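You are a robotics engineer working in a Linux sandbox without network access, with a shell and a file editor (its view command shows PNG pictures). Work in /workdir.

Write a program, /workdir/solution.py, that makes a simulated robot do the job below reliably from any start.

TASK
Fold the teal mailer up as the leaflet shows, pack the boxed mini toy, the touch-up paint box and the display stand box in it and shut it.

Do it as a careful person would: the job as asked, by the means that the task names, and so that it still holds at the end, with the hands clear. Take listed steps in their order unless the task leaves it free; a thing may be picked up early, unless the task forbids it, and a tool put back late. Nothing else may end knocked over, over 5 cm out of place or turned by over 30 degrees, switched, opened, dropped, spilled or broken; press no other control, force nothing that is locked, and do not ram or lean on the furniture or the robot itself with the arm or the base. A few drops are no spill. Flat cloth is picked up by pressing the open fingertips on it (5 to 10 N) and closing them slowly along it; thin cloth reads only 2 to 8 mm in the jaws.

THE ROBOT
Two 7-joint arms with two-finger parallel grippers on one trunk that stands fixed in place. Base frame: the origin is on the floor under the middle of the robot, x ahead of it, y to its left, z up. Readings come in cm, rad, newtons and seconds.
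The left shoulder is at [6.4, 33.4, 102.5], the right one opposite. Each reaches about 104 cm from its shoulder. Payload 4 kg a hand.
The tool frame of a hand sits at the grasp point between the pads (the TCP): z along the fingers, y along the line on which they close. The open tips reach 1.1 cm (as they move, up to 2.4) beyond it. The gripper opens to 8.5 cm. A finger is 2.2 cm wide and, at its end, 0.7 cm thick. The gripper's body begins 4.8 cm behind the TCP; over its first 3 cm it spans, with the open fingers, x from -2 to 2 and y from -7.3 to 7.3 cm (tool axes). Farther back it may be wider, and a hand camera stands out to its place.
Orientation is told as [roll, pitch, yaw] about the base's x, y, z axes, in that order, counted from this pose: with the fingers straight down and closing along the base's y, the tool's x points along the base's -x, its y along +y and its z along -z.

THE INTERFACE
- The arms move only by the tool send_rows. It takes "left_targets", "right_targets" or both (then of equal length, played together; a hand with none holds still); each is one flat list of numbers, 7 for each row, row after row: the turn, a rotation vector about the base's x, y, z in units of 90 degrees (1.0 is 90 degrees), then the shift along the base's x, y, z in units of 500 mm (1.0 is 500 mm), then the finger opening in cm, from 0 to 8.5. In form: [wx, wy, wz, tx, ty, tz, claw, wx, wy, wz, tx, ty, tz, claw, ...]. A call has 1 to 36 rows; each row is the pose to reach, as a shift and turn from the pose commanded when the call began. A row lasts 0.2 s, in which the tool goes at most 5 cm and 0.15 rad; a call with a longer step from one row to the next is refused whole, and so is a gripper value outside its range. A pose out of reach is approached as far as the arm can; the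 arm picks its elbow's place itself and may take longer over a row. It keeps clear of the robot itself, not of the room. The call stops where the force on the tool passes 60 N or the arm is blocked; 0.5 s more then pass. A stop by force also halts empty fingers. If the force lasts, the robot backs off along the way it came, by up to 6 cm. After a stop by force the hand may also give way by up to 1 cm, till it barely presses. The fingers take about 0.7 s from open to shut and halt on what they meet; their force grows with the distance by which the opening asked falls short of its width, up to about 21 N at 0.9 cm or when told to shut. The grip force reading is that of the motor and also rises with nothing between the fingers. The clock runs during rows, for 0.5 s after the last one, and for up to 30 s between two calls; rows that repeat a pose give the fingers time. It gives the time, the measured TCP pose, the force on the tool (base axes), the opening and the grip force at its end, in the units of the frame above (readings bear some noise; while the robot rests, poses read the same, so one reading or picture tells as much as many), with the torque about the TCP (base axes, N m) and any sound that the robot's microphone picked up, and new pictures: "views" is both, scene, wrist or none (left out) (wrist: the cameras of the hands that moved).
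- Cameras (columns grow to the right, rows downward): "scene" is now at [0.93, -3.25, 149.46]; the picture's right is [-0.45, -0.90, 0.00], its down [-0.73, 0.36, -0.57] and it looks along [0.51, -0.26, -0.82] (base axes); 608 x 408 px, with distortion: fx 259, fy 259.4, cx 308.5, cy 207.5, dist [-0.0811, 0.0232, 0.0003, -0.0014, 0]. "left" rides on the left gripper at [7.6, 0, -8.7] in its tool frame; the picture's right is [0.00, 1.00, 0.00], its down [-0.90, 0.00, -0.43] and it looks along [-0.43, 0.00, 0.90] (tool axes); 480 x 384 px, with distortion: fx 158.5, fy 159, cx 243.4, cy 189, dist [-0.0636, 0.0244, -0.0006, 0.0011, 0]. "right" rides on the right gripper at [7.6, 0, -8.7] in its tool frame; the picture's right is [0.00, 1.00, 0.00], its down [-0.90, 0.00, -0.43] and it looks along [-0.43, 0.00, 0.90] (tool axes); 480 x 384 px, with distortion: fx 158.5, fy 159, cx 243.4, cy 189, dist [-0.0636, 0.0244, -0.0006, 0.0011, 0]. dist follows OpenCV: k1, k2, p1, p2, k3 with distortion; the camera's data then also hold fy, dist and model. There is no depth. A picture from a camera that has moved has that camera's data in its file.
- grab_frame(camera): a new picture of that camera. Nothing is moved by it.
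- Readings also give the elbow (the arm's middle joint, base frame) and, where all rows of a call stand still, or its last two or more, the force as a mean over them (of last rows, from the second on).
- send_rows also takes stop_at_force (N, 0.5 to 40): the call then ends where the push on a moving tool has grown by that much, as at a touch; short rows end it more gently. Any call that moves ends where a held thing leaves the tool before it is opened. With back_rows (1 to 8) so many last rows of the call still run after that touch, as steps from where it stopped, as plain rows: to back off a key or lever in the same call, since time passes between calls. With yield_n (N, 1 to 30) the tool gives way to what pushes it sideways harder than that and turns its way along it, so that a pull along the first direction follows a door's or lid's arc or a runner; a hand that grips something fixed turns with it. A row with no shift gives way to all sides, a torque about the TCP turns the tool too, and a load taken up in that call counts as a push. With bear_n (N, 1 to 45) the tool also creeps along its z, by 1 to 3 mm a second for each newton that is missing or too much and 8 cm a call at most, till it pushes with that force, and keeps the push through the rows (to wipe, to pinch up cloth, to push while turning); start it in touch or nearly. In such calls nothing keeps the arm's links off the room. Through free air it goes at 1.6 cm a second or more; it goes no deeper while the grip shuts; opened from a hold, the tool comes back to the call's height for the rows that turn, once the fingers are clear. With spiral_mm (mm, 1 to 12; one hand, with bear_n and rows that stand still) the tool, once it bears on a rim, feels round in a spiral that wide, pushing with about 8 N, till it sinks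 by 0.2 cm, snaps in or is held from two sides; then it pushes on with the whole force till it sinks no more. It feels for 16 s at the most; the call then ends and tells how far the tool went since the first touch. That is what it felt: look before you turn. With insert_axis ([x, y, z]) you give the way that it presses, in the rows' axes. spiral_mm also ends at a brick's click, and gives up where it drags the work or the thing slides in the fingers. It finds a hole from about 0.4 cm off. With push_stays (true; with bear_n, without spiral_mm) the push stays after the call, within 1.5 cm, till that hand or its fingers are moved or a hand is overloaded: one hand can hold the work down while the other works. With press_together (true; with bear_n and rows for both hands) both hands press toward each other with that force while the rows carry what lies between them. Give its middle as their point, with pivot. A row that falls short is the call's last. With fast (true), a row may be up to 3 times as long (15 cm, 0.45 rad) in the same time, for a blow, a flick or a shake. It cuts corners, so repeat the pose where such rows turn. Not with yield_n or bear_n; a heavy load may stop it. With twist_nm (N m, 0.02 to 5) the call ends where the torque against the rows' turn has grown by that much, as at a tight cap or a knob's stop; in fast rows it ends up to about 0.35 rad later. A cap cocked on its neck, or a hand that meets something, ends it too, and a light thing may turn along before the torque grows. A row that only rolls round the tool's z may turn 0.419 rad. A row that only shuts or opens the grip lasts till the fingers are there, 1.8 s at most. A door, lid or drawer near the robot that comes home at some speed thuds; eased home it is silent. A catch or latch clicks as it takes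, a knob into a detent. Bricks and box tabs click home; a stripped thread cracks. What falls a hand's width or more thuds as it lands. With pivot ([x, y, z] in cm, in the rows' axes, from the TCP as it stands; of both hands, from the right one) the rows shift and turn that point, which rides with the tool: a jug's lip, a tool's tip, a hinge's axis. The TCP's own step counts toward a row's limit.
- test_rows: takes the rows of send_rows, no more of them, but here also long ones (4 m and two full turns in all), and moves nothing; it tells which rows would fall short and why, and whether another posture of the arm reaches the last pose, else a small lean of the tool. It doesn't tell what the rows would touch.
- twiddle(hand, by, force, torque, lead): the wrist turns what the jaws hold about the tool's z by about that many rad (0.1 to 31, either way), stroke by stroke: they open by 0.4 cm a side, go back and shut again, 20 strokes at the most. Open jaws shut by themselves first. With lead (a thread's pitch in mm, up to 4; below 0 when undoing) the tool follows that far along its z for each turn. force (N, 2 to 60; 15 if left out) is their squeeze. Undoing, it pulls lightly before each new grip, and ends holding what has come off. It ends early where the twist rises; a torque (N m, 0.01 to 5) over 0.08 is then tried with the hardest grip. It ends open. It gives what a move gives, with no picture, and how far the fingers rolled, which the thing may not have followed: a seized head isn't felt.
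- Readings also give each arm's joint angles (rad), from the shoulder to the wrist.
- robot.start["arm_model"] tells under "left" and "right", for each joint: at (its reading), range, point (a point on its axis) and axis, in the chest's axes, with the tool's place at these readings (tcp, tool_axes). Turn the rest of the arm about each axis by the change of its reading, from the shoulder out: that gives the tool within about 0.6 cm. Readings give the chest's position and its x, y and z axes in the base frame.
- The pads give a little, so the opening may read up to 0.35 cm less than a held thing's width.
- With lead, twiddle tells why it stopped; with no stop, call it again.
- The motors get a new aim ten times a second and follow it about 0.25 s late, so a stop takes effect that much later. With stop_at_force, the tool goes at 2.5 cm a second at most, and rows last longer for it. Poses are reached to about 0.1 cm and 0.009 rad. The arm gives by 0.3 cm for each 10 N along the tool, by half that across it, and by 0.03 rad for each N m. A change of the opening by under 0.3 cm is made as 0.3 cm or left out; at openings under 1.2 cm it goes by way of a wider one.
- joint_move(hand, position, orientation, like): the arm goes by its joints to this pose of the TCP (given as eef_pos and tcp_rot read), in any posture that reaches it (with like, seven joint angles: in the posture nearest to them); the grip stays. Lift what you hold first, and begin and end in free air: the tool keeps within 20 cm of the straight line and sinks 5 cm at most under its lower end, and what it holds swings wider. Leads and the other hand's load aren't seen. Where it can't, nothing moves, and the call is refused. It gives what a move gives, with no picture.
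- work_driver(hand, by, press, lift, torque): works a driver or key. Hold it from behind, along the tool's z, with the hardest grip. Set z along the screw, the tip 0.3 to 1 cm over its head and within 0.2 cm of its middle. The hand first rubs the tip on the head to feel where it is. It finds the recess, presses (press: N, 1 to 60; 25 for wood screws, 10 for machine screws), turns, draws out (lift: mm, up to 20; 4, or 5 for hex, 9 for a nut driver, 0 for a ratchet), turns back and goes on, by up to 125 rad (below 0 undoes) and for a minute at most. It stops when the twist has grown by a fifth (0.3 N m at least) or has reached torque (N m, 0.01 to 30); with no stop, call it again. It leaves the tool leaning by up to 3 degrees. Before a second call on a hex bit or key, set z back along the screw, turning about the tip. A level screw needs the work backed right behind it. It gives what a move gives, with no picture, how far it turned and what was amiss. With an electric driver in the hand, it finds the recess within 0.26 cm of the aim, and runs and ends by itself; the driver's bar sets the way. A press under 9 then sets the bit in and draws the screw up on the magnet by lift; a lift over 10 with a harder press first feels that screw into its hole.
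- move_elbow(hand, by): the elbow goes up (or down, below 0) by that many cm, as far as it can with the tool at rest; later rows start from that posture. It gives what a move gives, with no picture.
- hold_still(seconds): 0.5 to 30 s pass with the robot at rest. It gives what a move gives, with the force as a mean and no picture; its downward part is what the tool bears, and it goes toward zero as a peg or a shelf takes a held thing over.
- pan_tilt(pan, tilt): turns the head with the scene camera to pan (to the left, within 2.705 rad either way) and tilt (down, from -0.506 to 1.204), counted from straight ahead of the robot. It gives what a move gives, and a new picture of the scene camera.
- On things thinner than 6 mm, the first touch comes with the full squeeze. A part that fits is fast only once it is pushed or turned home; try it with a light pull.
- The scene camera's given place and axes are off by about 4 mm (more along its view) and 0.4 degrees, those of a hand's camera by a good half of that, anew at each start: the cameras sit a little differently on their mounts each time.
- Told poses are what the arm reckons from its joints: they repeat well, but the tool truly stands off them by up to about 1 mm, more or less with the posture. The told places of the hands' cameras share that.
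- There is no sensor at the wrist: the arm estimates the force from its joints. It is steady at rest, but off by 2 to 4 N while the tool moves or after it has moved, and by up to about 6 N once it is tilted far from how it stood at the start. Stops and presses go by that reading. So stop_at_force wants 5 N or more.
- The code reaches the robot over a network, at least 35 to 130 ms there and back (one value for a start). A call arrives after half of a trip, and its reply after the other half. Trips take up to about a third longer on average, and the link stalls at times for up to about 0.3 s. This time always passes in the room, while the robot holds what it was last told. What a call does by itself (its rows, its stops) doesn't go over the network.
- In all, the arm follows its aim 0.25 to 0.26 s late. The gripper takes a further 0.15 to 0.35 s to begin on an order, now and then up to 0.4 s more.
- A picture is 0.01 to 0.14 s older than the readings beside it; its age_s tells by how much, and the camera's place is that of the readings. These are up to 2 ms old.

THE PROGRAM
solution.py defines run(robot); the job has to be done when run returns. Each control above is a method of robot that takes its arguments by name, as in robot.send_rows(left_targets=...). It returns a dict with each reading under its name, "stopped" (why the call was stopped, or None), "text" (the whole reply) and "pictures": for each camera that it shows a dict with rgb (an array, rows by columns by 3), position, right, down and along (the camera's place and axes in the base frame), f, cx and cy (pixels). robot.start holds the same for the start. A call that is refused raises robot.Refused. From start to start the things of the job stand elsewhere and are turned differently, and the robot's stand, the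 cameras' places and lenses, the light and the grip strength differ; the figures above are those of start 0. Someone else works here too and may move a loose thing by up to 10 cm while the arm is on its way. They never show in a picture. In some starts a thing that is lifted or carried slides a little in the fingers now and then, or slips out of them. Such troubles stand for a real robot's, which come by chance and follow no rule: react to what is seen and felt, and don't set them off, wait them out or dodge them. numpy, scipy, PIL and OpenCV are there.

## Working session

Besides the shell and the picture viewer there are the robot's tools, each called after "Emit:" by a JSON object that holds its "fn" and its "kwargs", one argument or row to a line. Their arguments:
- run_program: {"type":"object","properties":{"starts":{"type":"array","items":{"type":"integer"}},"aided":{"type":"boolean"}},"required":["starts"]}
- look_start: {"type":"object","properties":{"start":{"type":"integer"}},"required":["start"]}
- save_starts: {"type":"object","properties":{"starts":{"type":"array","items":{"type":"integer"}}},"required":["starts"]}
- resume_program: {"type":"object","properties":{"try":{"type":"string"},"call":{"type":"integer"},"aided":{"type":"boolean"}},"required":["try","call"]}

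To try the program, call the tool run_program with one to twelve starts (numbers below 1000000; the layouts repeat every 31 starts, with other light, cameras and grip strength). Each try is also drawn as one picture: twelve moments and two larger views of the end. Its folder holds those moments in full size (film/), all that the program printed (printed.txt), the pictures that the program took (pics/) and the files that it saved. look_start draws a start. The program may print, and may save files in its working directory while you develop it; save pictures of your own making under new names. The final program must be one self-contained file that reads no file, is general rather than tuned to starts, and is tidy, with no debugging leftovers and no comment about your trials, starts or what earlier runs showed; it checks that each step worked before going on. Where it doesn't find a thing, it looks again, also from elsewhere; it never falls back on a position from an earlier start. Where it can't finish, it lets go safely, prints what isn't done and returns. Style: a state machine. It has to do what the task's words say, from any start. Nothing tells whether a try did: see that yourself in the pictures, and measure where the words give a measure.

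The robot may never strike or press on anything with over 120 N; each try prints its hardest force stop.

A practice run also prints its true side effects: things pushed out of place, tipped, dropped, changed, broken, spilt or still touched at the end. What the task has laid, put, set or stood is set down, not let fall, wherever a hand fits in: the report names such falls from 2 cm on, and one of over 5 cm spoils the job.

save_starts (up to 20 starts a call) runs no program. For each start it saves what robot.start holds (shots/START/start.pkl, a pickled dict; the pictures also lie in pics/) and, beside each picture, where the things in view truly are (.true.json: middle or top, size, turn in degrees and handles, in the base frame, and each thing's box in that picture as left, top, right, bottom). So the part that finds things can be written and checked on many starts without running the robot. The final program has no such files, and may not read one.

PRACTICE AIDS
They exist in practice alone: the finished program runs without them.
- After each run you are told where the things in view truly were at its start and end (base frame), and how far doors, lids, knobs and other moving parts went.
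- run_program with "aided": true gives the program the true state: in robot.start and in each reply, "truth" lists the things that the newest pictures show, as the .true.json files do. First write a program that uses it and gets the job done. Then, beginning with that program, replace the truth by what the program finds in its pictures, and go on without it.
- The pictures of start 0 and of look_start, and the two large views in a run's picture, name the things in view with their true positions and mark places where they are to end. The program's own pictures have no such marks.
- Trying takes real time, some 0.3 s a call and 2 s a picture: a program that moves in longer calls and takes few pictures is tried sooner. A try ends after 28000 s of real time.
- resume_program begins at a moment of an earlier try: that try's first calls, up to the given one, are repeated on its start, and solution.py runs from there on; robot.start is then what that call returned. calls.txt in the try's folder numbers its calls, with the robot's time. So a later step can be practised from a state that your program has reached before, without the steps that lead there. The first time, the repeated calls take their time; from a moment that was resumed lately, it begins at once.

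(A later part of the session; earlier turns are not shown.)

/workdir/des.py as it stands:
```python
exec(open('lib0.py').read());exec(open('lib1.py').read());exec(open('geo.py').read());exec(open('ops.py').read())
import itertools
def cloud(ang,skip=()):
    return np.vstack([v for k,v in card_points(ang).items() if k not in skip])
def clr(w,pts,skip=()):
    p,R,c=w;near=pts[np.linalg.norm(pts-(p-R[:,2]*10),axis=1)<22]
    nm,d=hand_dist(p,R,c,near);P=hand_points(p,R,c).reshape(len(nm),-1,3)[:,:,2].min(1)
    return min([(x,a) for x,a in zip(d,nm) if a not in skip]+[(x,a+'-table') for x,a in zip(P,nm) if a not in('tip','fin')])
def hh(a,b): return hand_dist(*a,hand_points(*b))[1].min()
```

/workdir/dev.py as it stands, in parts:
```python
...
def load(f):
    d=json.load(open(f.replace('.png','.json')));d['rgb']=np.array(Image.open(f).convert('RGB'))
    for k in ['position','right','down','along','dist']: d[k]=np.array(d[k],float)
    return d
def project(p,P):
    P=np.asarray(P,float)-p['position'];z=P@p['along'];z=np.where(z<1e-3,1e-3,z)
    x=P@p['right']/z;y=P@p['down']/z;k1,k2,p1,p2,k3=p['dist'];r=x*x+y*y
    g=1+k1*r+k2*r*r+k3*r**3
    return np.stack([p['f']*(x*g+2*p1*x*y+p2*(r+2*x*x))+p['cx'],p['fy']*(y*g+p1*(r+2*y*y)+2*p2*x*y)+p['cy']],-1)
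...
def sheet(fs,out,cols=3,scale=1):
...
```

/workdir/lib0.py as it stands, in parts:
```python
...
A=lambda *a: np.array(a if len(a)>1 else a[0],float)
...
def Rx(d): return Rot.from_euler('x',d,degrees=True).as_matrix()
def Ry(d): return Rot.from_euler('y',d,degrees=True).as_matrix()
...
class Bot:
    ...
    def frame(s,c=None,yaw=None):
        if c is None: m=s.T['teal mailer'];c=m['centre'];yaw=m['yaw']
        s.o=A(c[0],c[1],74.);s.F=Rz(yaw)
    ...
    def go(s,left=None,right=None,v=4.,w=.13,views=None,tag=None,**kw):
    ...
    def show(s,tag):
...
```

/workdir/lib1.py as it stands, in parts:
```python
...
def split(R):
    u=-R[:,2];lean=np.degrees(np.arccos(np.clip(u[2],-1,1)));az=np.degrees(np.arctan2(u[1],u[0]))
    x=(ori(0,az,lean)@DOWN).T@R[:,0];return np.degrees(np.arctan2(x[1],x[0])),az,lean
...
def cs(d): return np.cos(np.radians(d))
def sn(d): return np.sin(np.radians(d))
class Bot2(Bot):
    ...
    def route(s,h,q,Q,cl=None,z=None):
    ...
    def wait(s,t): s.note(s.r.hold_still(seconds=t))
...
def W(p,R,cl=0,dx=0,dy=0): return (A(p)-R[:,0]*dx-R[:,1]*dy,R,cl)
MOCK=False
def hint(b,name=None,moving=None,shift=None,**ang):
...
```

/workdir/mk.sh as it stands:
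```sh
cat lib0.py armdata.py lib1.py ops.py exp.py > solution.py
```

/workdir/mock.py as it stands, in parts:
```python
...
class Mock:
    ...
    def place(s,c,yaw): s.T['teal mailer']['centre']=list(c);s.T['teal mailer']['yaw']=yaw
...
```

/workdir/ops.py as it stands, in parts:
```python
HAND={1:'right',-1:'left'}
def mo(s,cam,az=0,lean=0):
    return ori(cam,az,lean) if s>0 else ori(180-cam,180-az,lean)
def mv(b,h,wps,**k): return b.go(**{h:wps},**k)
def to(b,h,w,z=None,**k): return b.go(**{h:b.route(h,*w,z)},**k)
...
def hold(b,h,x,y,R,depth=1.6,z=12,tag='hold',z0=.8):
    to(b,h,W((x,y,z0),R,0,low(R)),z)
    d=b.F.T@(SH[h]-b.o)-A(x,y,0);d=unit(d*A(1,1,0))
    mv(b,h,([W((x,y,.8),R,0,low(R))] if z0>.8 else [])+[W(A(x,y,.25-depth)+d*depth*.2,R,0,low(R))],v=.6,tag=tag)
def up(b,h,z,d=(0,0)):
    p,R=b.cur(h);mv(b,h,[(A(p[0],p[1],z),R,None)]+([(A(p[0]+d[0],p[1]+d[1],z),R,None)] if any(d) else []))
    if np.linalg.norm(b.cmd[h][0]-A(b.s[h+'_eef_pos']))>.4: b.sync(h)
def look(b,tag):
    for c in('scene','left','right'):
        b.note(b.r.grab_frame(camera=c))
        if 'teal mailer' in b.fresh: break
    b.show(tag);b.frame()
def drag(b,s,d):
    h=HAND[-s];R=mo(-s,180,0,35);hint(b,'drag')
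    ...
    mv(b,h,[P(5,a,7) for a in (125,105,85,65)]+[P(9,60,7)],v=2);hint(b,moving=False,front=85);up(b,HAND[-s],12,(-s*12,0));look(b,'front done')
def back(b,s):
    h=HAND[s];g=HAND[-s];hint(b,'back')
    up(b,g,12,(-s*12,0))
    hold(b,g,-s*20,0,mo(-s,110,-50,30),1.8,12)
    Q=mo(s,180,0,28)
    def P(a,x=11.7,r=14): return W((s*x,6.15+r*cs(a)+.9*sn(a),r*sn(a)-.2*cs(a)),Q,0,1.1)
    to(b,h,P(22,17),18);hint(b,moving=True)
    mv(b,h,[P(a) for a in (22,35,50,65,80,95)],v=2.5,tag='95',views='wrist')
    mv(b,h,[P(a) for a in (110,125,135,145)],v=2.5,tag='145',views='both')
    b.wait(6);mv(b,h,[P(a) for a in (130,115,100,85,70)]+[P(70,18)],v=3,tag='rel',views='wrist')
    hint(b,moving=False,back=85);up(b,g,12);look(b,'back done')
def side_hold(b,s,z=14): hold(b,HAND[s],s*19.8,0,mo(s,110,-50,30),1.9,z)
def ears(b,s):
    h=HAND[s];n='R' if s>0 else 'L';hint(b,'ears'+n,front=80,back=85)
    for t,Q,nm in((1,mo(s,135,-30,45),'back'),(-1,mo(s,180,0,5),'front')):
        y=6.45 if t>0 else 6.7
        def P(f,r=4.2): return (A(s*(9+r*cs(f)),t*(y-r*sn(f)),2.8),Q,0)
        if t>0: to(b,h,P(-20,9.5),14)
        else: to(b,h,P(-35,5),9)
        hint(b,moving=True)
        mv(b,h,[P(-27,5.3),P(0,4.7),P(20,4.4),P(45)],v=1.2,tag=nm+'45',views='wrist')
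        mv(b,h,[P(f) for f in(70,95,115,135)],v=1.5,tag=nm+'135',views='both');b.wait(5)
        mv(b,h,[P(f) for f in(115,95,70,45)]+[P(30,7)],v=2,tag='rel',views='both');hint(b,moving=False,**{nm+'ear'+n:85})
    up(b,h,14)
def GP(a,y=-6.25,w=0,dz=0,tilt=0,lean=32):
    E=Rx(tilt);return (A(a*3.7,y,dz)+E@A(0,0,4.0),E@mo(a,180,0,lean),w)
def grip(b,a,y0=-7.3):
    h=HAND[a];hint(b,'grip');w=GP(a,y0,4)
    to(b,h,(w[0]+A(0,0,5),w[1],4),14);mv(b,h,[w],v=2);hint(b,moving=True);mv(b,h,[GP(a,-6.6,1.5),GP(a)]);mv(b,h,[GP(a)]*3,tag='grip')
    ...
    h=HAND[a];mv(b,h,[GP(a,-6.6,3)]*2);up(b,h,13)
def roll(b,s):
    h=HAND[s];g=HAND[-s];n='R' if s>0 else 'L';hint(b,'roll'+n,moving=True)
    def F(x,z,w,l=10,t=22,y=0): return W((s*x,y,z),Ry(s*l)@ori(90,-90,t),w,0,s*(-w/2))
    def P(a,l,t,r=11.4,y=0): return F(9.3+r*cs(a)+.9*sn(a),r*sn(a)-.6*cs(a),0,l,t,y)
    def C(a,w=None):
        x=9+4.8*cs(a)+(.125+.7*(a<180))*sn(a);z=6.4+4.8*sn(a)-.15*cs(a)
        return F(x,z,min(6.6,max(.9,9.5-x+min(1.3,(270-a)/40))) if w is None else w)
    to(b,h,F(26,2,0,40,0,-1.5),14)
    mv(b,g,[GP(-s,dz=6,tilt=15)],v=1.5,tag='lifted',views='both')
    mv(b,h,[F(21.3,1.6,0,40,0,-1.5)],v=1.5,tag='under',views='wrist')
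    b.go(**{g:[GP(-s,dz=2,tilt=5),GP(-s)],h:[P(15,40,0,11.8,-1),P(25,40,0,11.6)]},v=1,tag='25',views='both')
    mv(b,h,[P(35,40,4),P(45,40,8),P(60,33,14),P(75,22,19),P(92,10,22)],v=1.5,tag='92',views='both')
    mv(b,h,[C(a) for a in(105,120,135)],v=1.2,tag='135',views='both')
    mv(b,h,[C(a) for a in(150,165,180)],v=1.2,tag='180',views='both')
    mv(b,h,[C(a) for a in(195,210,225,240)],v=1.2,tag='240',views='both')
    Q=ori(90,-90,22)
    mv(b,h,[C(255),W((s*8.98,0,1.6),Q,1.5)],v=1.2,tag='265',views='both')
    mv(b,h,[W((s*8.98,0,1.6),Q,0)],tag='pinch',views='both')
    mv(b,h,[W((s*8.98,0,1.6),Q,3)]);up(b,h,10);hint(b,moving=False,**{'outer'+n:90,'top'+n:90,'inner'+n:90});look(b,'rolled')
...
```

Emit:
{"fn": "resume_program", "kwargs": {
  "try": "runs/026_start21",
  "call": 73,
  "aided": true
}}

```text
start 21: the program ran to its end; ended at 237 s after 20 calls; force stops 0; side effects: mailer front is still touched; mailer left inner is still touched; picture: runs/029_start21/film.png
truly, at the start (base frame, cm): teal mailer middle [55.5, 1.6, 74.1], turned -72.0 degrees; boxed mini toy middle [82.6, 28.8, 75.3], turned -33.0 degrees; teal mailer inside top [55.9, 1.7, 74.3], turned -72.0 degrees; touch-up paint box middle [80.9, -13.9, 74.9], turned -131.0 degrees; display stand box middle [72.6, -19.1, 74.8], turned 2.0 degrees; teal mailer right front ear middle [50.4, -12.4, 74.1], turned to -0.0 degrees (shut 90.0, open 0.0); teal mailer right inner wall middle [61.4, -16.9, 74.1], turned to 0.0 degrees (shut 90.0, open 0.0); teal mailer right wall top middle [60.4, -13.6, 74.1], turned to 0.0 degrees (shut 90.0, open 0.0); teal mailer right outer wall middle [59.3, -10.3, 74.1], turned to 0.0 degrees (shut 90.0, open 0.0); teal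 mailer front wall middle [46.7, -1.2, 74.1], turned to 0.0 degrees (shut 90.0, open 0.0); teal mailer left front ear middle [43.2, 10.0, 74.1], turned to -0.0 degrees (shut 90.0, open 0.0); teal mailer left inner wall middle [49.6, 20.1, 74.1], turned to 0.0 degrees (shut 90.0, open 0.0); teal mailer right back ear middle [67.8, -6.8, 74.1], turned to 0.0 degrees (shut 90.0, open 0.0); teal mailer left wall top middle [50.6, 16.8, 74.1], turned to 0.0 degrees (shut 90.0, open 0.0); teal mailer left outer wall middle [51.7, 13.5, 74.1], turned to 0.0 degrees (shut 90.0, open 0.0); teal mailer left back ear middle [60.7, 15.6, 74.1], turned to 0.0 degrees (shut 90.0, open 0.0)
truly, at the end (base frame, cm): teal mailer middle [55.6, -0.2, 74.1], turned -88.0 degrees; teal mailer inside top [56.0, -0.1, 74.3], turned -88.0 degrees; touch-up paint box middle [80.9, -13.9, 74.9], turned -131.0 degrees; display stand box middle [72.6, -19.1, 74.8], turned 2.0 degrees; teal mailer left inner wall middle [55.3, 9.1, 80.9], turned to 79.5 degrees (shut 90.0, open 0.0); teal mailer left wall top middle [55.2, 12.1, 80.1], turned to 28.2 degrees (shut 90.0, open 0.0); teal mailer front wall middle [49.5, -0.4, 77.3], turned to 89.7 degrees (shut 90.0, open 0.0); teal mailer right front ear middle [52.5, -9.4, 77.2], turned to 87.2 degrees (shut 90.0, open 0.0); teal mailer left front ear middle [51.9, 8.8, 77.2], turned to 87.6 degrees (shut 90.0, open 0.0); teal mailer left outer wall middle [55.3, 10.7, 76.9], turned to 61.8 degrees (shut 90.0, open 0.0); teal mailer left back ear middle [59.8, 9.5, 77.9], turned to 78.6 degrees (shut 90.0, open 0.0); teal mailer left lid wing middle [65.1, 10.7, 86.0], turned to 5.1 degrees (shut 90.0, open 0.0); teal mailer right outer wall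 middle [56.1, -12.6, 74.2], turned to 0.0 degrees (shut 90.0, open 0.0); teal mailer right back ear middle [60.4, -9.4, 77.9], turned to 81.9 degrees (shut 90.0, open 0.0); teal mailer back wall middle [62.8, 0.1, 77.2], turned to 72.2 degrees (shut 90.0, open 0.0); teal mailer right wall top middle [56.2, -16.1, 74.2], turned to -0.1 degrees (shut 90.0, open 0.0)
truly, parts that move: teal mailer right front ear turns from 90 (shut) to 0 (open) degrees: -0 at the start, -0 to 87.3 on the way, 87.2 at the end; teal mailer right inner wall turns from 90 (shut) to 0 (open) degrees: 0 at the start, 0 to 0.2 on the way, 0.1 at the end; teal mailer right wall top turns from 90 (shut) to 0 (open) degrees: 0 at the start, -0.2 to 0 on the way, -0.1 at the end; teal mailer right outer wall turns from 90 (shut) to 0 (open) degrees: 0 at the start, 0 to 0.2 on the way, 0 at the end; teal mailer front wall turns from 90 (shut) to 0 (open) degrees: 0 at the start, 0 to 90.1 on the way, 89.7 at the end; teal mailer left front ear turns from 90 (shut) to 0 (open) degrees: -0 at the start, -0 to 90.1 on the way, 87.6 at the end; teal mailer left inner wall turns from 90 (shut) to 0 (open) degrees: 0 at the start, -0.2 to 105.5 on the way, 79.5 at the end; teal mailer right back ear turns from 90 (shut) to 0 (open) degrees: 0 at the start, 0 to 82.1 on the way, 81.9 at the end
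[185.8] start: l(51.92 14.94 14.08)F(0 0 1)w0.0 r(57.28 -19.48 0.71)F(-7 -3 33)w0.0  LBE=82 LFE=86 LLW=5 RBE=82 RFE=87 | M[55.7  0.   0.2] yaw-88.0 t0
[197.6] grip: r(3.71 -6.19 4.12)F(-0 -2 3)w0.3  BW=71 FW=90 | M[ 0.1 -0.   0.1] yaw-88.0 t0
[203.9] lifted: r(3.69 -7.22 9.92)F(-1 -0 -2)w0.3  BW=68 FW=46 | M[ 0.1 -0.8  3.1] yaw-88.0 t29
[205.3] under: l(-21.88 -1.20 1.44)F(-9 3 1)w0.0 FW=48 | M[ 0.8 -0.7  3.1] yaw-88.0 t27
[207.4] 25: l(-20.21 -0.04 4.23)F(-3 -1 -0)w0.0 r(3.72 -6.17 4.13)F(2 -1 2)w0.3  FW=90 LIW=11 LOW=18 LWT=12 | M[0.3 0.1 0.2] yaw-89.0 t0
[210.6] 92: l(-9.83 0.08 11.35)F(-2 1 2)w0.0 LBE=88 LFE=89 LIW=7 LOW=86 LWT=7 | M[ 0.2 -0.   0.2] yaw-88.0 t0
[212.1] 135: l(-8.43 0.04 9.52)F(-0 0 5)w4.6 LBE=95 LIW=14 LOW=90 LWT=35 | M[ 0.2 -0.   0.1] yaw-88.0 t0
[214.0] 180: l(-7.37 0.03 6.20)F(-2 -2 6)w6.8 LIW=58 LWT=38 | M[ 0.2 -0.   0.1] yaw-88.0 t0
[215.7] 240: l(-6.84 0.27 4.78)F(10 -5 37)w5.8 LBE=89 LIW=100 LWT=17 | M[ 0.1 -0.   0.1] yaw-88.0 t0
[218.1] 265: l(-7.43 0.15 3.55)F(16 4 16)w7.1 LIW=102 LWT=15 | M[-0.9 -0.6  0.1] yaw-86.0 t0
[223.7] pinch: l(-7.46 0.11 3.39)F(15 4 16)w7.1  | M[-0.9 -0.6  0.1] yaw-86.0 t0
    stopped in row 3 (left hand): the held thing left the tool; the commanded pose is now the measured one
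[236.7] rolled: l(-8.98 -0.20 7.48)F(1 -2 2)w5.4 BW=72 LBE=79 LFE=88 LIW=79 LOW=63 LWT=28 | M[ 0.2 -0.1  0.1] yaw-88.0 t0
```

```bash
cd /workdir && cat > sh.py <<'EOF'
import sys,glob
from dev import *
d,pat,a,n=sys.argv[1:5];fs=sorted(glob.glob(f'runs/{d}*/pics/*_{pat}.png'))
fs=fs[-int(a):][:int(n)];print([f.split('/')[-1][:3] for f in fs])
if pat=='scene':
    ims=[]
    for f in fs:
        p=load(f);import json
        c=[float(x) for x in sys.argv[5:7]] or [55,0];u,v=project(p,[c[0],c[1],80]).astype(int);ims.append(cv2.resize(p['rgb'][max(0,v-55):v+50,max(0,u-70):u+70],None,fx=3,fy=3,interpolation=cv2.INTER_CUBIC))
    sheet(ims,'tmp/a.png',3)
else: sheet(fs,'tmp/a.png',3,.9)
EOF
python3 sh.py 029 left 9 9
```

```text
['112', '113', '114', '115', '116', '117', '118', '119']
```

View /workdir/tmp/a.png

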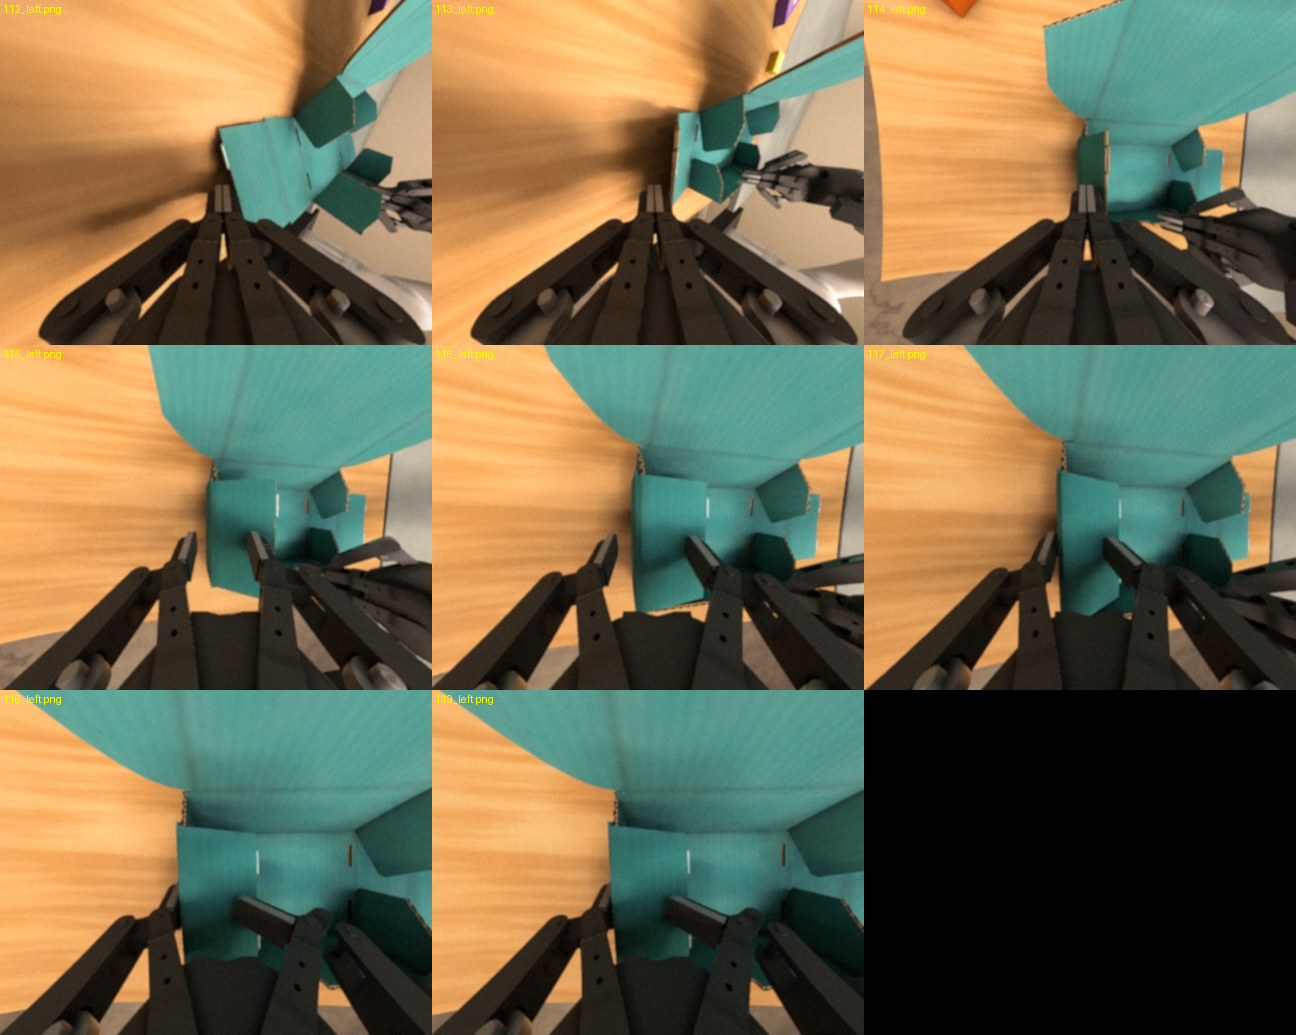

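```bash
cd /workdir
sed -n 34,46p runs/026_start21/calls.txt | tr '\n' ';'
python3 - <<'EOF'
s=open('ops.py').read()
i=s.index('def back(b,s');j=s.index('def side_hold(')
s=s[:i]+'''def back(b,s,a0=22):
    h=HAND[s];g=HAND[-s];hint(b,'back')
    hold(b,g,-s*20,0,mo(-s,110,-50,30),1.8,12)
    Q=mo(s,180,0,28);Q2=mo(s,180,25,25)
    def P(a,x=11.7,r=14): return W((s*x,6.15+r*cs(a)+.9*sn(a),r*sn(a)-.2*cs(a)),Q,0,1.1)
    def S(a,x,r): return W((s*x,6.15+r*cs(a)+.7+.13*sn(a),r*sn(a)-.13*cs(a)),Q2,0,-1.1)
    to(b,h,P(a0,17),18);hint(b,moving=True)
    mv(b,h,[P(a) for a in np.linspace(a0,118,7)],v=2.5,tag='118',views='both')
    mv(b,h,[S(128,11,13),S(136,7.5,11),S(142,5,8),S(146,4,5.5)],v=1.5,tag='slid',views='both')
    for a in(152,158,164,170): mv(b,h,[S(a,4,5.5)],v=.5,tag=str(a),views='both')
    b.wait(5);mv(b,h,[S(146,4,5.5),S(138,5,8),S(130,7.5,11),S(122,11,13)]+[P(a) for a in (110,95,80,70)]+[P(70,18)],v=2,tag='rel',views='both')
    hint(b,moving=False,back=88);look(b,'back done')
'''+s[j:]
s=s.replace("""def GP(a,y=-6.25,w=0,dz=0,tilt=0,lean=32):
    E=Rx(tilt);return (A(a*3.7,y,dz)+E@A(0,0,4.0),E@mo(a,180,0,lean),w)""","""def GP(a,y=-6.25,w=0,tilt=0,piv=22.5,lean=32):
    E=Ry(a*tilt);c=A(a*piv,0,0);return (c+E@(A(a*3.7,y,4.0)-c),E@mo(a,180,0,lean),w)""")
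s=s.replace("def roll(b,s):","def roll(b,s,second=False):")
s=s.replace("F(26,2,0,40,0,-1.5)","F(26,2,0,40,0)").replace("F(21.3,1.6,0,40,0,-1.5)","F(21.3,1.8,0,40,0)").replace("P(15,40,0,11.8,-1)","P(15,40,0,11.8)")
s=s.replace("mv(b,g,[GP(-s,dz=6,tilt=15)],v=1.5,","K=dict(tilt=9.5,piv=9.4) if second else dict(tilt=7,piv=22.5)\n    mv(b,g,[GP(-s,**K)],v=1,w=.04,")
s=s.replace("[GP(-s,dz=2,tilt=5),GP(-s)]","[GP(-s,tilt=K['tilt']/2,piv=K['piv']),GP(-s)]")
open('ops.py','w').write(s)
EOF
cat > exp.py <<'EOF'
def nudge(b,s,a):
    h=HAND[s];Q=mo(s,180,0,28);hint(b,'nudge')
    def P(a,x=11.7,r=14): return W((s*x,6.15+r*cs(a)+.9*sn(a),r*sn(a)-.2*cs(a)),Q,0,1.1)
    to(b,h,P(68,18),16);hint(b,moving=True);mv(b,h,[P(68),P(80),P(a)],v=1.2,tag='nudge',views='both');mv(b,h,[P(72),P(72,18)],v=1.2,tag='rel',views='both');hint(b,moving=False)
def run(robot):
    b=Bot2(robot)
    if MOCK: robot.place((55.7,0,74),-88);b.frame();b.go(left=b.route('left',(-30,-8,16),mo(-1,110,-50,20),0,25),right=b.route('right',(20.6,-6.6,14),mo(1,180),0,25));hint(b,front=78,back=80)
    else: b.F=np.eye(3);b.o=A(0,0,74);look(b,'start')
    back(b,1,65);ears(b,1);look(b,'e');nudge(b,1,93)
    up(b,'left',14)
    side_hold(b,1);ears(b,-1);look(b,'e');nudge(b,-1,93)
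EOF
sh mk.sh; python3 mock.py 21
```

```text
34 90.6 s grab_frame;35 93.8 s send_rows;36 97.6 s send_rows;37 98.8 s send_rows;38 100.1 s send_rows;39 101.3 s send_rows;40 103.9 s send_rows;41 105.4 s send_rows;42 106.8 s send_rows;43 108.4 s send_rows;44 108.5 s grab_frame;45 111.5 s send_rows;46 113.2 s send_rows;
```

Emit:
{"fn": "resume_program", "kwargs": {
  "try": "runs/026_start21",
  "call": 44,
  "aided": true
}}

```text
start 21: the program ran to its end; ended at 224 s after 46 calls; force stops 0; side effects: mailer right inner is still touched; picture: runs/030_start21/film.png
truly, at the start (base frame, cm): teal mailer middle [55.5, 1.6, 74.1], turned -72.0 degrees; boxed mini toy middle [82.6, 28.8, 75.3], turned -33.0 degrees; teal mailer inside top [55.9, 1.7, 74.3], turned -72.0 degrees; touch-up paint box middle [80.9, -13.9, 74.9], turned -131.0 degrees; display stand box middle [72.6, -19.1, 74.8], turned 2.0 degrees; teal mailer right front ear middle [50.4, -12.4, 74.1], turned to -0.0 degrees (shut 90.0, open 0.0); teal mailer right inner wall middle [61.4, -16.9, 74.1], turned to 0.0 degrees (shut 90.0, open 0.0); teal mailer right wall top middle [60.4, -13.6, 74.1], turned to 0.0 degrees (shut 90.0, open 0.0); teal mailer right outer wall middle [59.3, -10.3, 74.1], turned to 0.0 degrees (shut 90.0, open 0.0); teal mailer front wall middle [46.7, -1.2, 74.1], turned to 0.0 degrees (shut 90.0, open 0.0); teal mailer left front ear middle [43.2, 10.0, 74.1], turned to -0.0 degrees (shut 90.0, open 0.0); teal mailer left inner wall middle [49.6, 20.1, 74.1], turned to 0.0 degrees (shut 90.0, open 0.0); teal mailer right back ear middle [67.8, -6.8, 74.1], turned to 0.0 degrees (shut 90.0, open 0.0); teal mailer left wall top middle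 [50.6, 16.8, 74.1], turned to 0.0 degrees (shut 90.0, open 0.0); teal mailer left outer wall middle [51.7, 13.5, 74.1], turned to 0.0 degrees (shut 90.0, open 0.0); teal mailer left back ear middle [60.7, 15.6, 74.1], turned to 0.0 degrees (shut 90.0, open 0.0)
truly, at the end (base frame, cm): teal mailer middle [56.2, -0.1, 74.1], turned -88.0 degrees; boxed mini toy middle [82.6, 28.8, 75.3], turned -33.0 degrees; teal mailer inside top [56.6, -0.1, 74.3], turned -88.0 degrees; touch-up paint box middle [80.9, -13.9, 74.9], turned -131.0 degrees; display stand box middle [72.6, -19.1, 74.8], turned 2.0 degrees; teal mailer right inner wall middle [56.9, -19.5, 74.1], turned to 0.3 degrees (shut 90.0, open 0.0); teal mailer right wall top middle [56.8, -16.1, 74.1], turned to -0.3 degrees (shut 90.0, open 0.0); teal mailer right outer wall middle [56.7, -12.6, 74.2], turned to 0.0 degrees (shut 90.0, open 0.0); teal mailer right front ear middle [52.0, -9.6, 77.9], turned to 81.9 degrees (shut 90.0, open 0.0); teal mailer left lid wing middle [61.1, 10.6, 86.5], turned to 5.2 degrees (shut 90.0, open 0.0); teal mailer right back ear middle [65.2, -9.3, 77.3], turned to -78.6 degrees (shut 90.0, open 0.0); teal mailer right lid wing middle [62.1, -10.4, 86.5], turned to -1.4 degrees (shut 90.0, open 0.0); teal mailer left back ear middle [64.6, 9.6, 77.3], turned to -81.1 degrees (shut 90.0, open 0.0); teal mailer left inner wall middle [55.5, 19.3, 74.3], turned to 0.1 degrees (shut 90.0, open 0.0); teal mailer left wall top middle [55.6, 15.9, 74.2], turned to 0.8 degrees (shut 90.0, open 0.0); teal mailer left outer wall middle [55.8, 12.4, 74.2], turned to 0.6 degrees (shut 90.0, open 0.0)
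truly, parts that move: teal mailer right front ear turns from 90 (shut) to 0 (open) degrees: -0 at the start, -0.5 to 141.6 on the way, 81.9 at the end; teal mailer right inner wall turns from 90 (shut) to 0 (open) degrees: 0 at the start, 0 to 3.5 on the way, 0.3 at the end; teal mailer right wall top turns from 90 (shut) to 0 (open) degrees: 0 at the start, -0.3 to 2.5 on the way, -0.3 at the end; teal mailer right outer wall turns from 90 (shut) to 0 (open) degrees: 0 at the start, -8.1 to 0.2 on the way, 0 at the end; teal mailer front wall turns from 90 (shut) to 0 (open) degrees: 0 at the start, 0 to 89.8 on the way, 72.1 at the end; teal mailer left front ear turns from 90 (shut) to 0 (open) degrees: -0 at the start, -0.5 to 141.2 on the way, 81.8 at the end; teal mailer left inner wall turns from 90 (shut) to 0 (open) degrees: 0 at the start, 0 to 0.2 on the way, 0.1 at the end; teal mailer right back ear turns from 90 (shut) to 0 (open) degrees: 0 at the start, -136.6 to 0 on the way, -78.6 at the end
(-19.81 0.83 0.66)F(-2 -4 32)w0.0 LLW=5 | M[0.  0.  0.2] yaw-88.0 t0
[118.7] 118: r(12.65 0.37 11.92)F(1 0 1)w0.0  RLW=4 | M[0.  0.  0.2] yaw-88.0 t0
[121.6] slid: r(2.99 2.59 4.00)F(1 1 8)w0.0  BW=139 LBE=-6 RBE=-6 RLW=1 | M[0.  0.  0.1] yaw-88.0 t0
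[122.6] 152: r(2.98 2.46 3.75)F(1 2 12)w0.0  BW=141 LBE=-9 RBE=-9 | M[0.  0.  0.1] yaw-88.0 t0
[123.6] 158: r(2.95 2.32 3.56)F(1 3 16)w0.0  BW=144 LBE=-15 RBE=-15 | M[0.  0.  0.1] yaw-88.0 t0
[124.7] 164: r(2.98 2.18 3.37)F(2 2 21)w0.0  BW=146 LBE=-21 RBE=-21 | M[0.  0.  0.1] yaw-88.0 t0
[125.7] 170: r(2.95 2.10 3.19)F(3 2 26)w0.0  BW=149 LBE=-27 RBE=-27 | M[0.  0.  0.1] yaw-88.0 t0
[136.4] rel: r(18.94 11.78 12.53)F(0 -1 1)w0.0  LBE=-33 RBE=-33 | M[0.  0.  0.2] yaw-88.0 t0
[136.4] back done: r(18.94 11.78 12.53)F(0 -1 1)w0.0   | M[0.  0.  0.2] yaw-88.0 t0
[142.6] back45: r(13.66 4.71 3.68)F(19 5 15)w0.0  LBE=-35 RBE=-38 | M[-0.5 -0.3  0.1] yaw-89.0 t0
[144.4] back135: r(7.96 4.21 2.85)F(25 1 5)w0.0  BW=146 LBE=-33 RBE=-137 | M[-1.3  1.1  0.3] yaw-85.0 t1
[151.8] rel: r(15.08 2.98 2.71)F(-1 -0 1)w0.0  RBE=-79 | M[-1.1  0.   0.2] yaw-88.0 t0
[157.5] front45: r(11.89 -3.70 2.76)F(0 -2 0)w0.0  RFE=49 | M[-1.1  0.1  0.2] yaw-88.0 t0
[160.0] front135: r(6.02 -3.72 2.78)F(0 1 -0)w0.0  BW=94 FW=73 LID=2 RFE=142 | M[-1.1  0.1  0.1] yaw-88.0 t0
[167.5] rel: r(15.05 -3.28 2.83)F(0 0 0)w0.0  RFE=82 | M[-1.1  0.1  0.2] yaw-88.0 t0
[168.9] e: r(15.09 -3.30 14.01)F(-0 -1 -0)w0.0   | M[-1.1  0.1  0.2] yaw-88.0 t0
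[174.4] nudge: r(12.72 6.31 13.43)F(1 -1 1)w0.0   | M[0.  0.  0.2] yaw-88.0 t0
[177.3] rel: r(19.00 11.26 12.69)F(0 -0 -0)w0.0   | M[0.  0.  0.2] yaw-88.0 t0
[185.3] hold: r(19.52 0.83 0.70)F(1 -6 37)w0.0   | M[ 0.2 -0.1  0.1] yaw-88.0 t0
[190.1] back45: l(-13.69 4.57 3.54)F(-19 8 13)w0.0 RLW=-3 | M[ 0.6 -0.4  0.1] yaw-87.0 t0
[191.9] back135: l(-7.67 3.97 2.93)F(-24 -0 5)w0.0 BW=140 LBE=-139 RLW=-1 | M[1.3 0.2 0.2] yaw-88.0 t0
[199.4] rel: l(-15.07 2.76 2.82)F(3 1 2)w0.0 LBE=-81 | M[ 1.2 -0.5  0.2] yaw-86.0 t0
[204.9] front45: l(-12.66 -3.28 3.73)F(-10 -0 20)w0.0 LFE=40 ROW=-3 | M[1.2 0.4 0.3] yaw-88.0 t1
[206.7] front135: l(-6.12 -3.81 2.83)F(-2 -1 1)w0.0 BW=93 LFE=141 ROW=0 | M[1.2 0.4 0.1] yaw-88.0 t0
[214.2] rel: l(-15.08 -3.33 2.80)F(-1 -2 2)w0.0 LFE=82 | M[1.2 0.4 0.1] yaw-88.0 t0
[215.5] e: l(-15.14 -3.33 14.11)F(-1 -1 1)w0.0  | M[1.2 0.4 0.1] yaw-88.0 t0
[220.9] nudge: l(-12.72 6.20 13.54)F(0 1 0)w0.0  | M[0.  0.  0.1] yaw-88.0 t0
[223.8] rel: l(-19.03 11.21 12.79)F(1 0 0)w0.0  | M[0.  0.  0.1] yaw-88.0 t0
```

```bash
cd /workdir
cat > t.py <<'EOF'
exec(open('des.py').read())
for bw in (86,92):
  pts=cloud(dict(back=bw,front=75,wingR=5),skip=('backearR',))
  for cam in (120,135,150):
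    o=[]
    for f,az,x,y in[(-1,0,12,11),(0,0,12.3,7.2),(20,-15,0,0),(45,-30,0,0),(90,-30,0,0),(135,-30,0,0)]:
        if f>0: x,y=9+4.2*cs(f),6.45-4.2*sn(f)
        d,n=clr((A(x,y,2.8),mo(1,cam,az,45),0),pts);o.append(f'{f}:{d:.1f}{n}')
    print(bw,cam,*o)
EOF
python3 t.py
```

```text
86 120 -1:0.4k3 0:-0.2k2 20:1.8tip 45:1.2cam 90:0.1cam 135:-0.6cam
86 135 -1:0.5k3 0:0.9k2 20:1.0cam 45:1.2cam 90:1.1cam 135:0.2cam
86 150 -1:0.3k3 0:1.6k1 20:0.9cam 45:1.8cam 90:1.3k3 135:-0.1k3
92 120 -1:1.1k3 0:-0.3k3 20:1.8tip 45:0.6cam 90:-0.8cam 135:-1.7cam
92 135 -1:1.3k3 0:0.2k2 20:1.8tip 45:0.6cam 90:-0.2cam 135:-0.8cam
92 150 -1:1.2k3 0:1.2k1 20:0.6cam 45:0.6cam 90:1.3cam 135:-0.5k2
```

```bash
cd /workdir && python3 - <<'EOF'
s=open('ops.py').read()
s=s.replace("for a in(152,158,164,170): mv(b,h,[S(a,4,5.5)],v=.5,tag=str(a),views='both')\n    b.wait(5);","mv(b,h,[S(155,4,5.5)],v=.5);b.wait(5);look(b,'held');")
s=s.replace("def look(b,tag):","def look(b,tag,fr=True):").replace("b.show(tag);b.frame()","b.show(tag)\n    if fr: b.frame()").replace("look(b,'held')","look(b,'held',False)")
s=s.replace("((1,mo(s,135,-30,45),'back')","((1,mo(s,143,-30,47),'back')")
s=s.replace("""        if t>0: to(b,h,P(-20,9.5),14)
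        else: to(b,h,P(-35,5),9)
        hint(b,moving=True)
        mv(b,h,[P(-27,5.3),P(0,4.7),P(20,4.4),P(45)],v=1.2,tag=nm+'45',views='wrist')
        mv(b,h,[P(f) for f in(70,95,115,135)],v=1.5,tag=nm+'135',views='both');b.wait(5)""","""        Q0=mo(s,150,0,47)
        if t>0: to(b,h,(A(s*17,11,3.2),Q0,0),14);w=[(A(s*12.2,11,2.9),Q0,0),(A(s*12.6,7.2,2.8),Q0,0),(P(20,4.4)[0],mo(s,147,-15,47),0)]
        else: to(b,h,P(-35,5),9);w=[P(-27,5.3),P(0,4.7),P(20,4.4)]
        hint(b,moving=True)
        mv(b,h,w+[P(f) for f in(45,70,95,115,135)],v=1.3,tag=nm+'135',views='both');b.wait(5)""")
s=s.replace("""    mv(b,h,[C(a) for a in(195,210,225,240)],v=1.2,tag='240',views='both')
""","""    for a in(195,210,225,240):
        mv(b,h,[C(a)],v=.8,tag=str(a),views='wrist')
        if not MOCK and np.linalg.norm(b.s[h+'_contact_force'])>25: look(b,'jam');return
""")
s=s.replace("""    mv(b,h,[C(a) for a in(105,120,135)],v=1.2,tag='135',views='both')
    mv(b,h,[C(a) for a in(150,165,180)]""","""    mv(b,h,[C(a) for a in(105,120,135,150,165,180)]""")
open('ops.py','w').write(s)
s=open('exp.py').read()
s=s[:s.index("    back(b,1,65)")]+"""    back(b,1,65);ears(b,1)
    up(b,'left',14)
    side_hold(b,1);ears(b,-1);look(b,'e');nudge(b,-1,93)
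    up(b,'right',14);grip(b,1);roll(b,-1)
"""
open('exp.py','w').write(s)
EOF
sh mk.sh; python3 mock.py 21
```

```text
(no output)
```

Emit:
{"fn": "resume_program", "kwargs": {
  "try": "runs/026_start21",
  "call": 44,
  "aided": true
}}

```text
start 21: the program ran to its end; ended at 253 s after 56 calls; force stops 0; side effects: mailer front is still touched; picture: runs/031_start21/film.png
truly, at the start (base frame, cm): teal mailer middle [55.5, 1.6, 74.1], turned -72.0 degrees; boxed mini toy middle [82.6, 28.8, 75.3], turned -33.0 degrees; teal mailer inside top [55.9, 1.7, 74.3], turned -72.0 degrees; touch-up paint box middle [80.9, -13.9, 74.9], turned -131.0 degrees; display stand box middle [72.6, -19.1, 74.8], turned 2.0 degrees; teal mailer right front ear middle [50.4, -12.4, 74.1], turned to -0.0 degrees (shut 90.0, open 0.0); teal mailer right inner wall middle [61.4, -16.9, 74.1], turned to 0.0 degrees (shut 90.0, open 0.0); teal mailer right wall top middle [60.4, -13.6, 74.1], turned to 0.0 degrees (shut 90.0, open 0.0); teal mailer right outer wall middle [59.3, -10.3, 74.1], turned to 0.0 degrees (shut 90.0, open 0.0); teal mailer front wall middle [46.7, -1.2, 74.1], turned to 0.0 degrees (shut 90.0, open 0.0); teal mailer left front ear middle [43.2, 10.0, 74.1], turned to -0.0 degrees (shut 90.0, open 0.0); teal mailer left inner wall middle [49.6, 20.1, 74.1], turned to 0.0 degrees (shut 90.0, open 0.0); teal mailer right back ear middle [67.8, -6.8, 74.1], turned to 0.0 degrees (shut 90.0, open 0.0); teal mailer left wall top middle [50.6, 16.8, 74.1], turned to 0.0 degrees (shut 90.0, open 0.0); teal mailer left outer wall middle [51.7, 13.5, 74.1], turned to 0.0 degrees (shut 90.0, open 0.0); teal mailer left back ear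 middle [60.7, 15.6, 74.1], turned to 0.0 degrees (shut 90.0, open 0.0)
truly, at the end (base frame, cm): teal mailer middle [55.2, 0.1, 74.1], turned -88.0 degrees; teal mailer inside top [55.6, 0.1, 74.3], turned -88.0 degrees; touch-up paint box middle [80.9, -13.9, 74.9], turned -131.0 degrees; display stand box middle [72.6, -19.1, 74.8], turned 2.0 degrees; teal mailer front wall middle [49.1, -0.2, 77.3], turned to 90.0 degrees (shut 90.0, open 0.0); teal mailer left wall top middle [54.9, 9.1, 80.6], turned to 73.4 degrees (shut 90.0, open 0.0); teal mailer right front ear middle [52.2, -9.3, 77.2], turned to 84.9 degrees (shut 90.0, open 0.0); teal mailer left lid wing middle [61.9, 10.9, 86.5], turned to 5.2 degrees (shut 90.0, open 0.0); teal mailer left inner wall middle [54.9, 8.7, 77.5], turned to 105.7 degrees (shut 90.0, open 0.0); teal mailer left outer wall middle [54.9, 9.4, 77.3], turned to 89.8 degrees (shut 90.0, open 0.0); teal mailer left front ear middle [51.5, 8.9, 77.2], turned to 89.6 degrees (shut 90.0, open 0.0); teal mailer left back ear middle [58.6, 9.2, 77.4], turned to 89.6 degrees (shut 90.0, open 0.0); teal mailer right back ear middle [59.3, -9.0, 77.4], turned to 85.2 degrees (shut 90.0, open 0.0); teal mailer right outer wall middle [55.7, -12.4, 74.2], turned to 0.7 degrees (shut 90.0, open 0.0); teal mailer lid middle [62.6, 0.3, 86.4], turned to 0.8 degrees (shut 90.0, open 0.0); teal mailer back wall middle [61.7, 0.3, 77.3], turned to 84.1 degrees (shut 90.0, open 0.0)
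truly, parts that move: teal mailer right front ear turns from 90 (shut) to 0 (open) degrees: -0 at the start, -0.5 to 146.4 on the way, 84.9 at the end; teal mailer right inner wall turns from 90 (shut) to 0 (open) degrees: 0 at the start, 0 to 0.6 on the way, 0.1 at the end; teal mailer right wall top turns from 90 (shut) to 0 (open) degrees: 0 at the start, -0.2 to 1.3 on the way, 1 at the end; teal mailer right outer wall turns from 90 (shut) to 0 (open) degrees: 0 at the start, 0 to 4.8 on the way, 0.7 at the end; teal mailer front wall turns from 90 (shut) to 0 (open) degrees: 0 at the start, 0 to 90.1 on the way, 90 at the end; teal mailer left front ear turns from 90 (shut) to 0 (open) degrees: -0 at the start, -0.5 to 146.5 on the way, 89.6 at the end; teal mailer left inner wall turns from 90 (shut) to 0 (open) degrees: 0 at the start, 0 to 109.4 on the way, 105.7 at the end; teal mailer right back ear turns from 90 (shut) to 0 (open) degrees: 0 at the start, -22.1 to 146.9 on the way, 85.2 at the end
] rel: r(18.97 11.76 12.54)F(-1 -0 -1)w0.0  LBE=-8 RBE=-8 | M[0.  0.  0.2] yaw-88.0 t0
[133.3] back done: r(18.97 11.76 12.54)F(-1 -0 -1)w0.0   | M[0.  0.  0.2] yaw-88.0 t0
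[141.2] back135: r(6.01 3.54 2.84)F(2 -1 2)w0.0  BW=77 RBE=147 | M[-0.  -0.2  0.2] yaw-89.0 t0
[148.6] rel: r(15.08 2.95 2.85)F(-0 -1 1)w0.0  RBE=85 | M[-0.  -0.2  0.2] yaw-89.0 t0
[155.6] front135: r(6.08 -3.67 2.77)F(1 0 0)w0.0  FW=74 RFE=146 | M[-0.  -0.2  0.1] yaw-89.0 t0
[163.2] rel: r(15.10 -3.15 2.80)F(-1 -1 -1)w0.0  RFE=85 | M[-0.  -0.2  0.2] yaw-89.0 t0
[173.0] hold: r(19.53 0.85 0.70)F(1 -7 34)w0.0   | M[-0.1 -0.3  0.2] yaw-88.0 t0
[180.7] back135: l(-6.03 3.36 2.88)F(-2 0 0)w0.0 LBE=145 | M[-0.1 -0.3  0.2] yaw-88.0 t0
[188.2] rel: l(-15.14 2.88 2.80)F(-0 0 -0)w0.0 LBE=84 | M[-0.1 -0.3  0.2] yaw-88.0 t0
[195.8] front135: l(-6.03 -3.79 2.85)F(-2 1 0)w0.0 LFE=146 | M[-0.1 -0.3  0.2] yaw-88.0 t0
[203.3] rel: l(-15.09 -3.29 2.96)F(1 0 -0)w0.0 LFE=84 | M[-0.1 -0.3  0.2] yaw-88.0 t0
[205.3] e: l(-15.14 -3.28 14.00)F(2 1 2)w0.0  | M[-0.1 -0.3  0.2] yaw-88.0 t0
[210.4] nudge: l(-12.75 6.24 13.46)F(-2 4 -0)w0.0 LID=2 | M[0.  0.  0.2] yaw-88.0 t0
[213.2] rel: l(-19.06 11.25 12.79)F(2 1 1)w0.0  | M[0.  0.  0.2] yaw-88.0 t0
[221.9] grip: r(3.73 -6.30 4.05)F(-0 -1 1)w0.3  BW=83 FW=90 | M[ 0.1 -0.1  0.2] yaw-88.0 t0
[229.8] lifted: r(4.27 -6.37 6.23)F(0 -0 0)w0.3  FW=84 ROW=5 | M[ 0.1 -0.2  2.2] yaw-88.0 t9
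[231.2] under: l(-21.32 -0.11 1.90)F(-2 0 2)w0.0  | M[ 0.1 -0.2  2.2] yaw-88.0 t9
[232.9] 25: l(-20.22 -0.12 4.41)F(-2 1 -0)w0.0 r(3.67 -6.32 4.07)F(-0 -0 4)w0.3  FW=90 LIW=7 LOW=23 LWT=8 ROW=1 | M[-0.  -0.2  0.2] yaw-88.0 t0
[236.9] 92: l(-9.88 -0.10 11.40)F(-1 -0 2)w0.0 LBE=89 LFE=89 LOW=87 | M[ 0.1 -0.2  0.1] yaw-88.0 t0
[239.5] 180: l(-7.59 -0.13 6.06)F(-2 -1 5)w6.7 LBE=93 LIW=25 LOW=90 LWT=70 | M[ 0.2 -0.1  0.1] yaw-88.0 t0
[241.1] 195: l(-7.55 -0.11 4.72)F(-1 -2 4)w6.4 LIW=35 LWT=76 | M[ 0.2 -0.1  0.1] yaw-88.0 t0
[242.6] 210: l(-7.85 -0.09 3.69)F(-0 -2 4)w6.1 LIW=45 LWT=81 | M[ 0.2 -0.1  0.1] yaw-88.0 t0
[244.1] 225: l(-8.14 -0.10 2.70)F(-0 -1 4)w5.2 LBE=91 LIW=57 LWT=85 | M[ 0.2 -0.1  0.1] yaw-88.0 t0
[245.5] 240: l(-8.46 -0.14 2.04)F(1 -3 3)w3.8 LIW=68 LOW=89 LWT=88 | M[ 0.1 -0.1  0.1] yaw-88.0 t0
[246.7] 265: l(-8.71 -0.14 2.02)F(3 -1 8)w2.0 LIW=86 LWT=82 | M[-0.2 -0.2  0.1] yaw-88.0 t0
[247.9] pinch: l(-9.09 -0.06 2.00)F(0 -5 12)w0.9 LIW=109 LWT=71 | M[-0.1 -0.1  0.1] yaw-88.0 t0
[252.6] rolled: l(-9.06 -0.09 10.07)F(-2 -1 0)w3.0 LIW=106 LWT=73 | M[-0.  -0.2  0.2] yaw-88.0 t0
```

```bash
cd /workdir && tail -7 runs/031_start21/calls.txt | tr '\n' ';'; python3 sh.py 031 left 6 6; head -8 runs/031_start21/printed.txt | cut -c1-150
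```

```text
94 244.1 s send_rows;95 245.5 s send_rows;96 246.7 s send_rows;97 247.9 s send_rows;98 251.4 s send_rows;99 252.6 s send_rows;100 252.7 s grab_frame;['115', '116', '117', '118', '119', '120']
[108.5] start: l(47.00 29.86 15.99)F(0 0 2)w0.0 r(50.16 -20.73 13.94)F(-0 -0 -1)w3.5  FW=78 | M[55.7  0.   0.1] yaw-88.0 t0
[112.9] hold: l(-19.79 0.87 0.66)F(-2 -5 32)w0.0 LLW=5 | M[0.  0.  0.2] yaw-88.0 t0
[118.8] 118: r(12.68 0.41 11.95)F(1 -0 1)w0.0  RLW=4 | M[0.  0.  0.2] yaw-88.0 t0
[121.7] slid: r(2.98 2.61 3.99)F(0 0 8)w0.0  BW=139 LBE=-6 RBE=-6 RLW=1 | M[0.  0.  0.1] yaw-88.0 t0
[128.4] held: r(2.99 2.25 3.41)F(0 1 11)w0.0  BW=146 LBE=-22 RBE=-22 | M[0.  0.  0.1] yaw-88.0 t0
[133.3] rel: r(18.97 11.76 12.54)F(-1 -0 -1)w0.0  LBE=-8 RBE=-8 | M[0.  0.  0.2] yaw-88.0 t0
[133.3] back done: r(18.97 11.76 12.54)F(-1 -0 -1)w0.0   | M[0.  0.  0.2] yaw-88.0 t0
[141.2] back135: r(6.01 3.54 2.84)F(2 -1 2)w0.0  BW=77 RBE=147 | M[-0.  -0.2  0.2] yaw-89.0 t0
```

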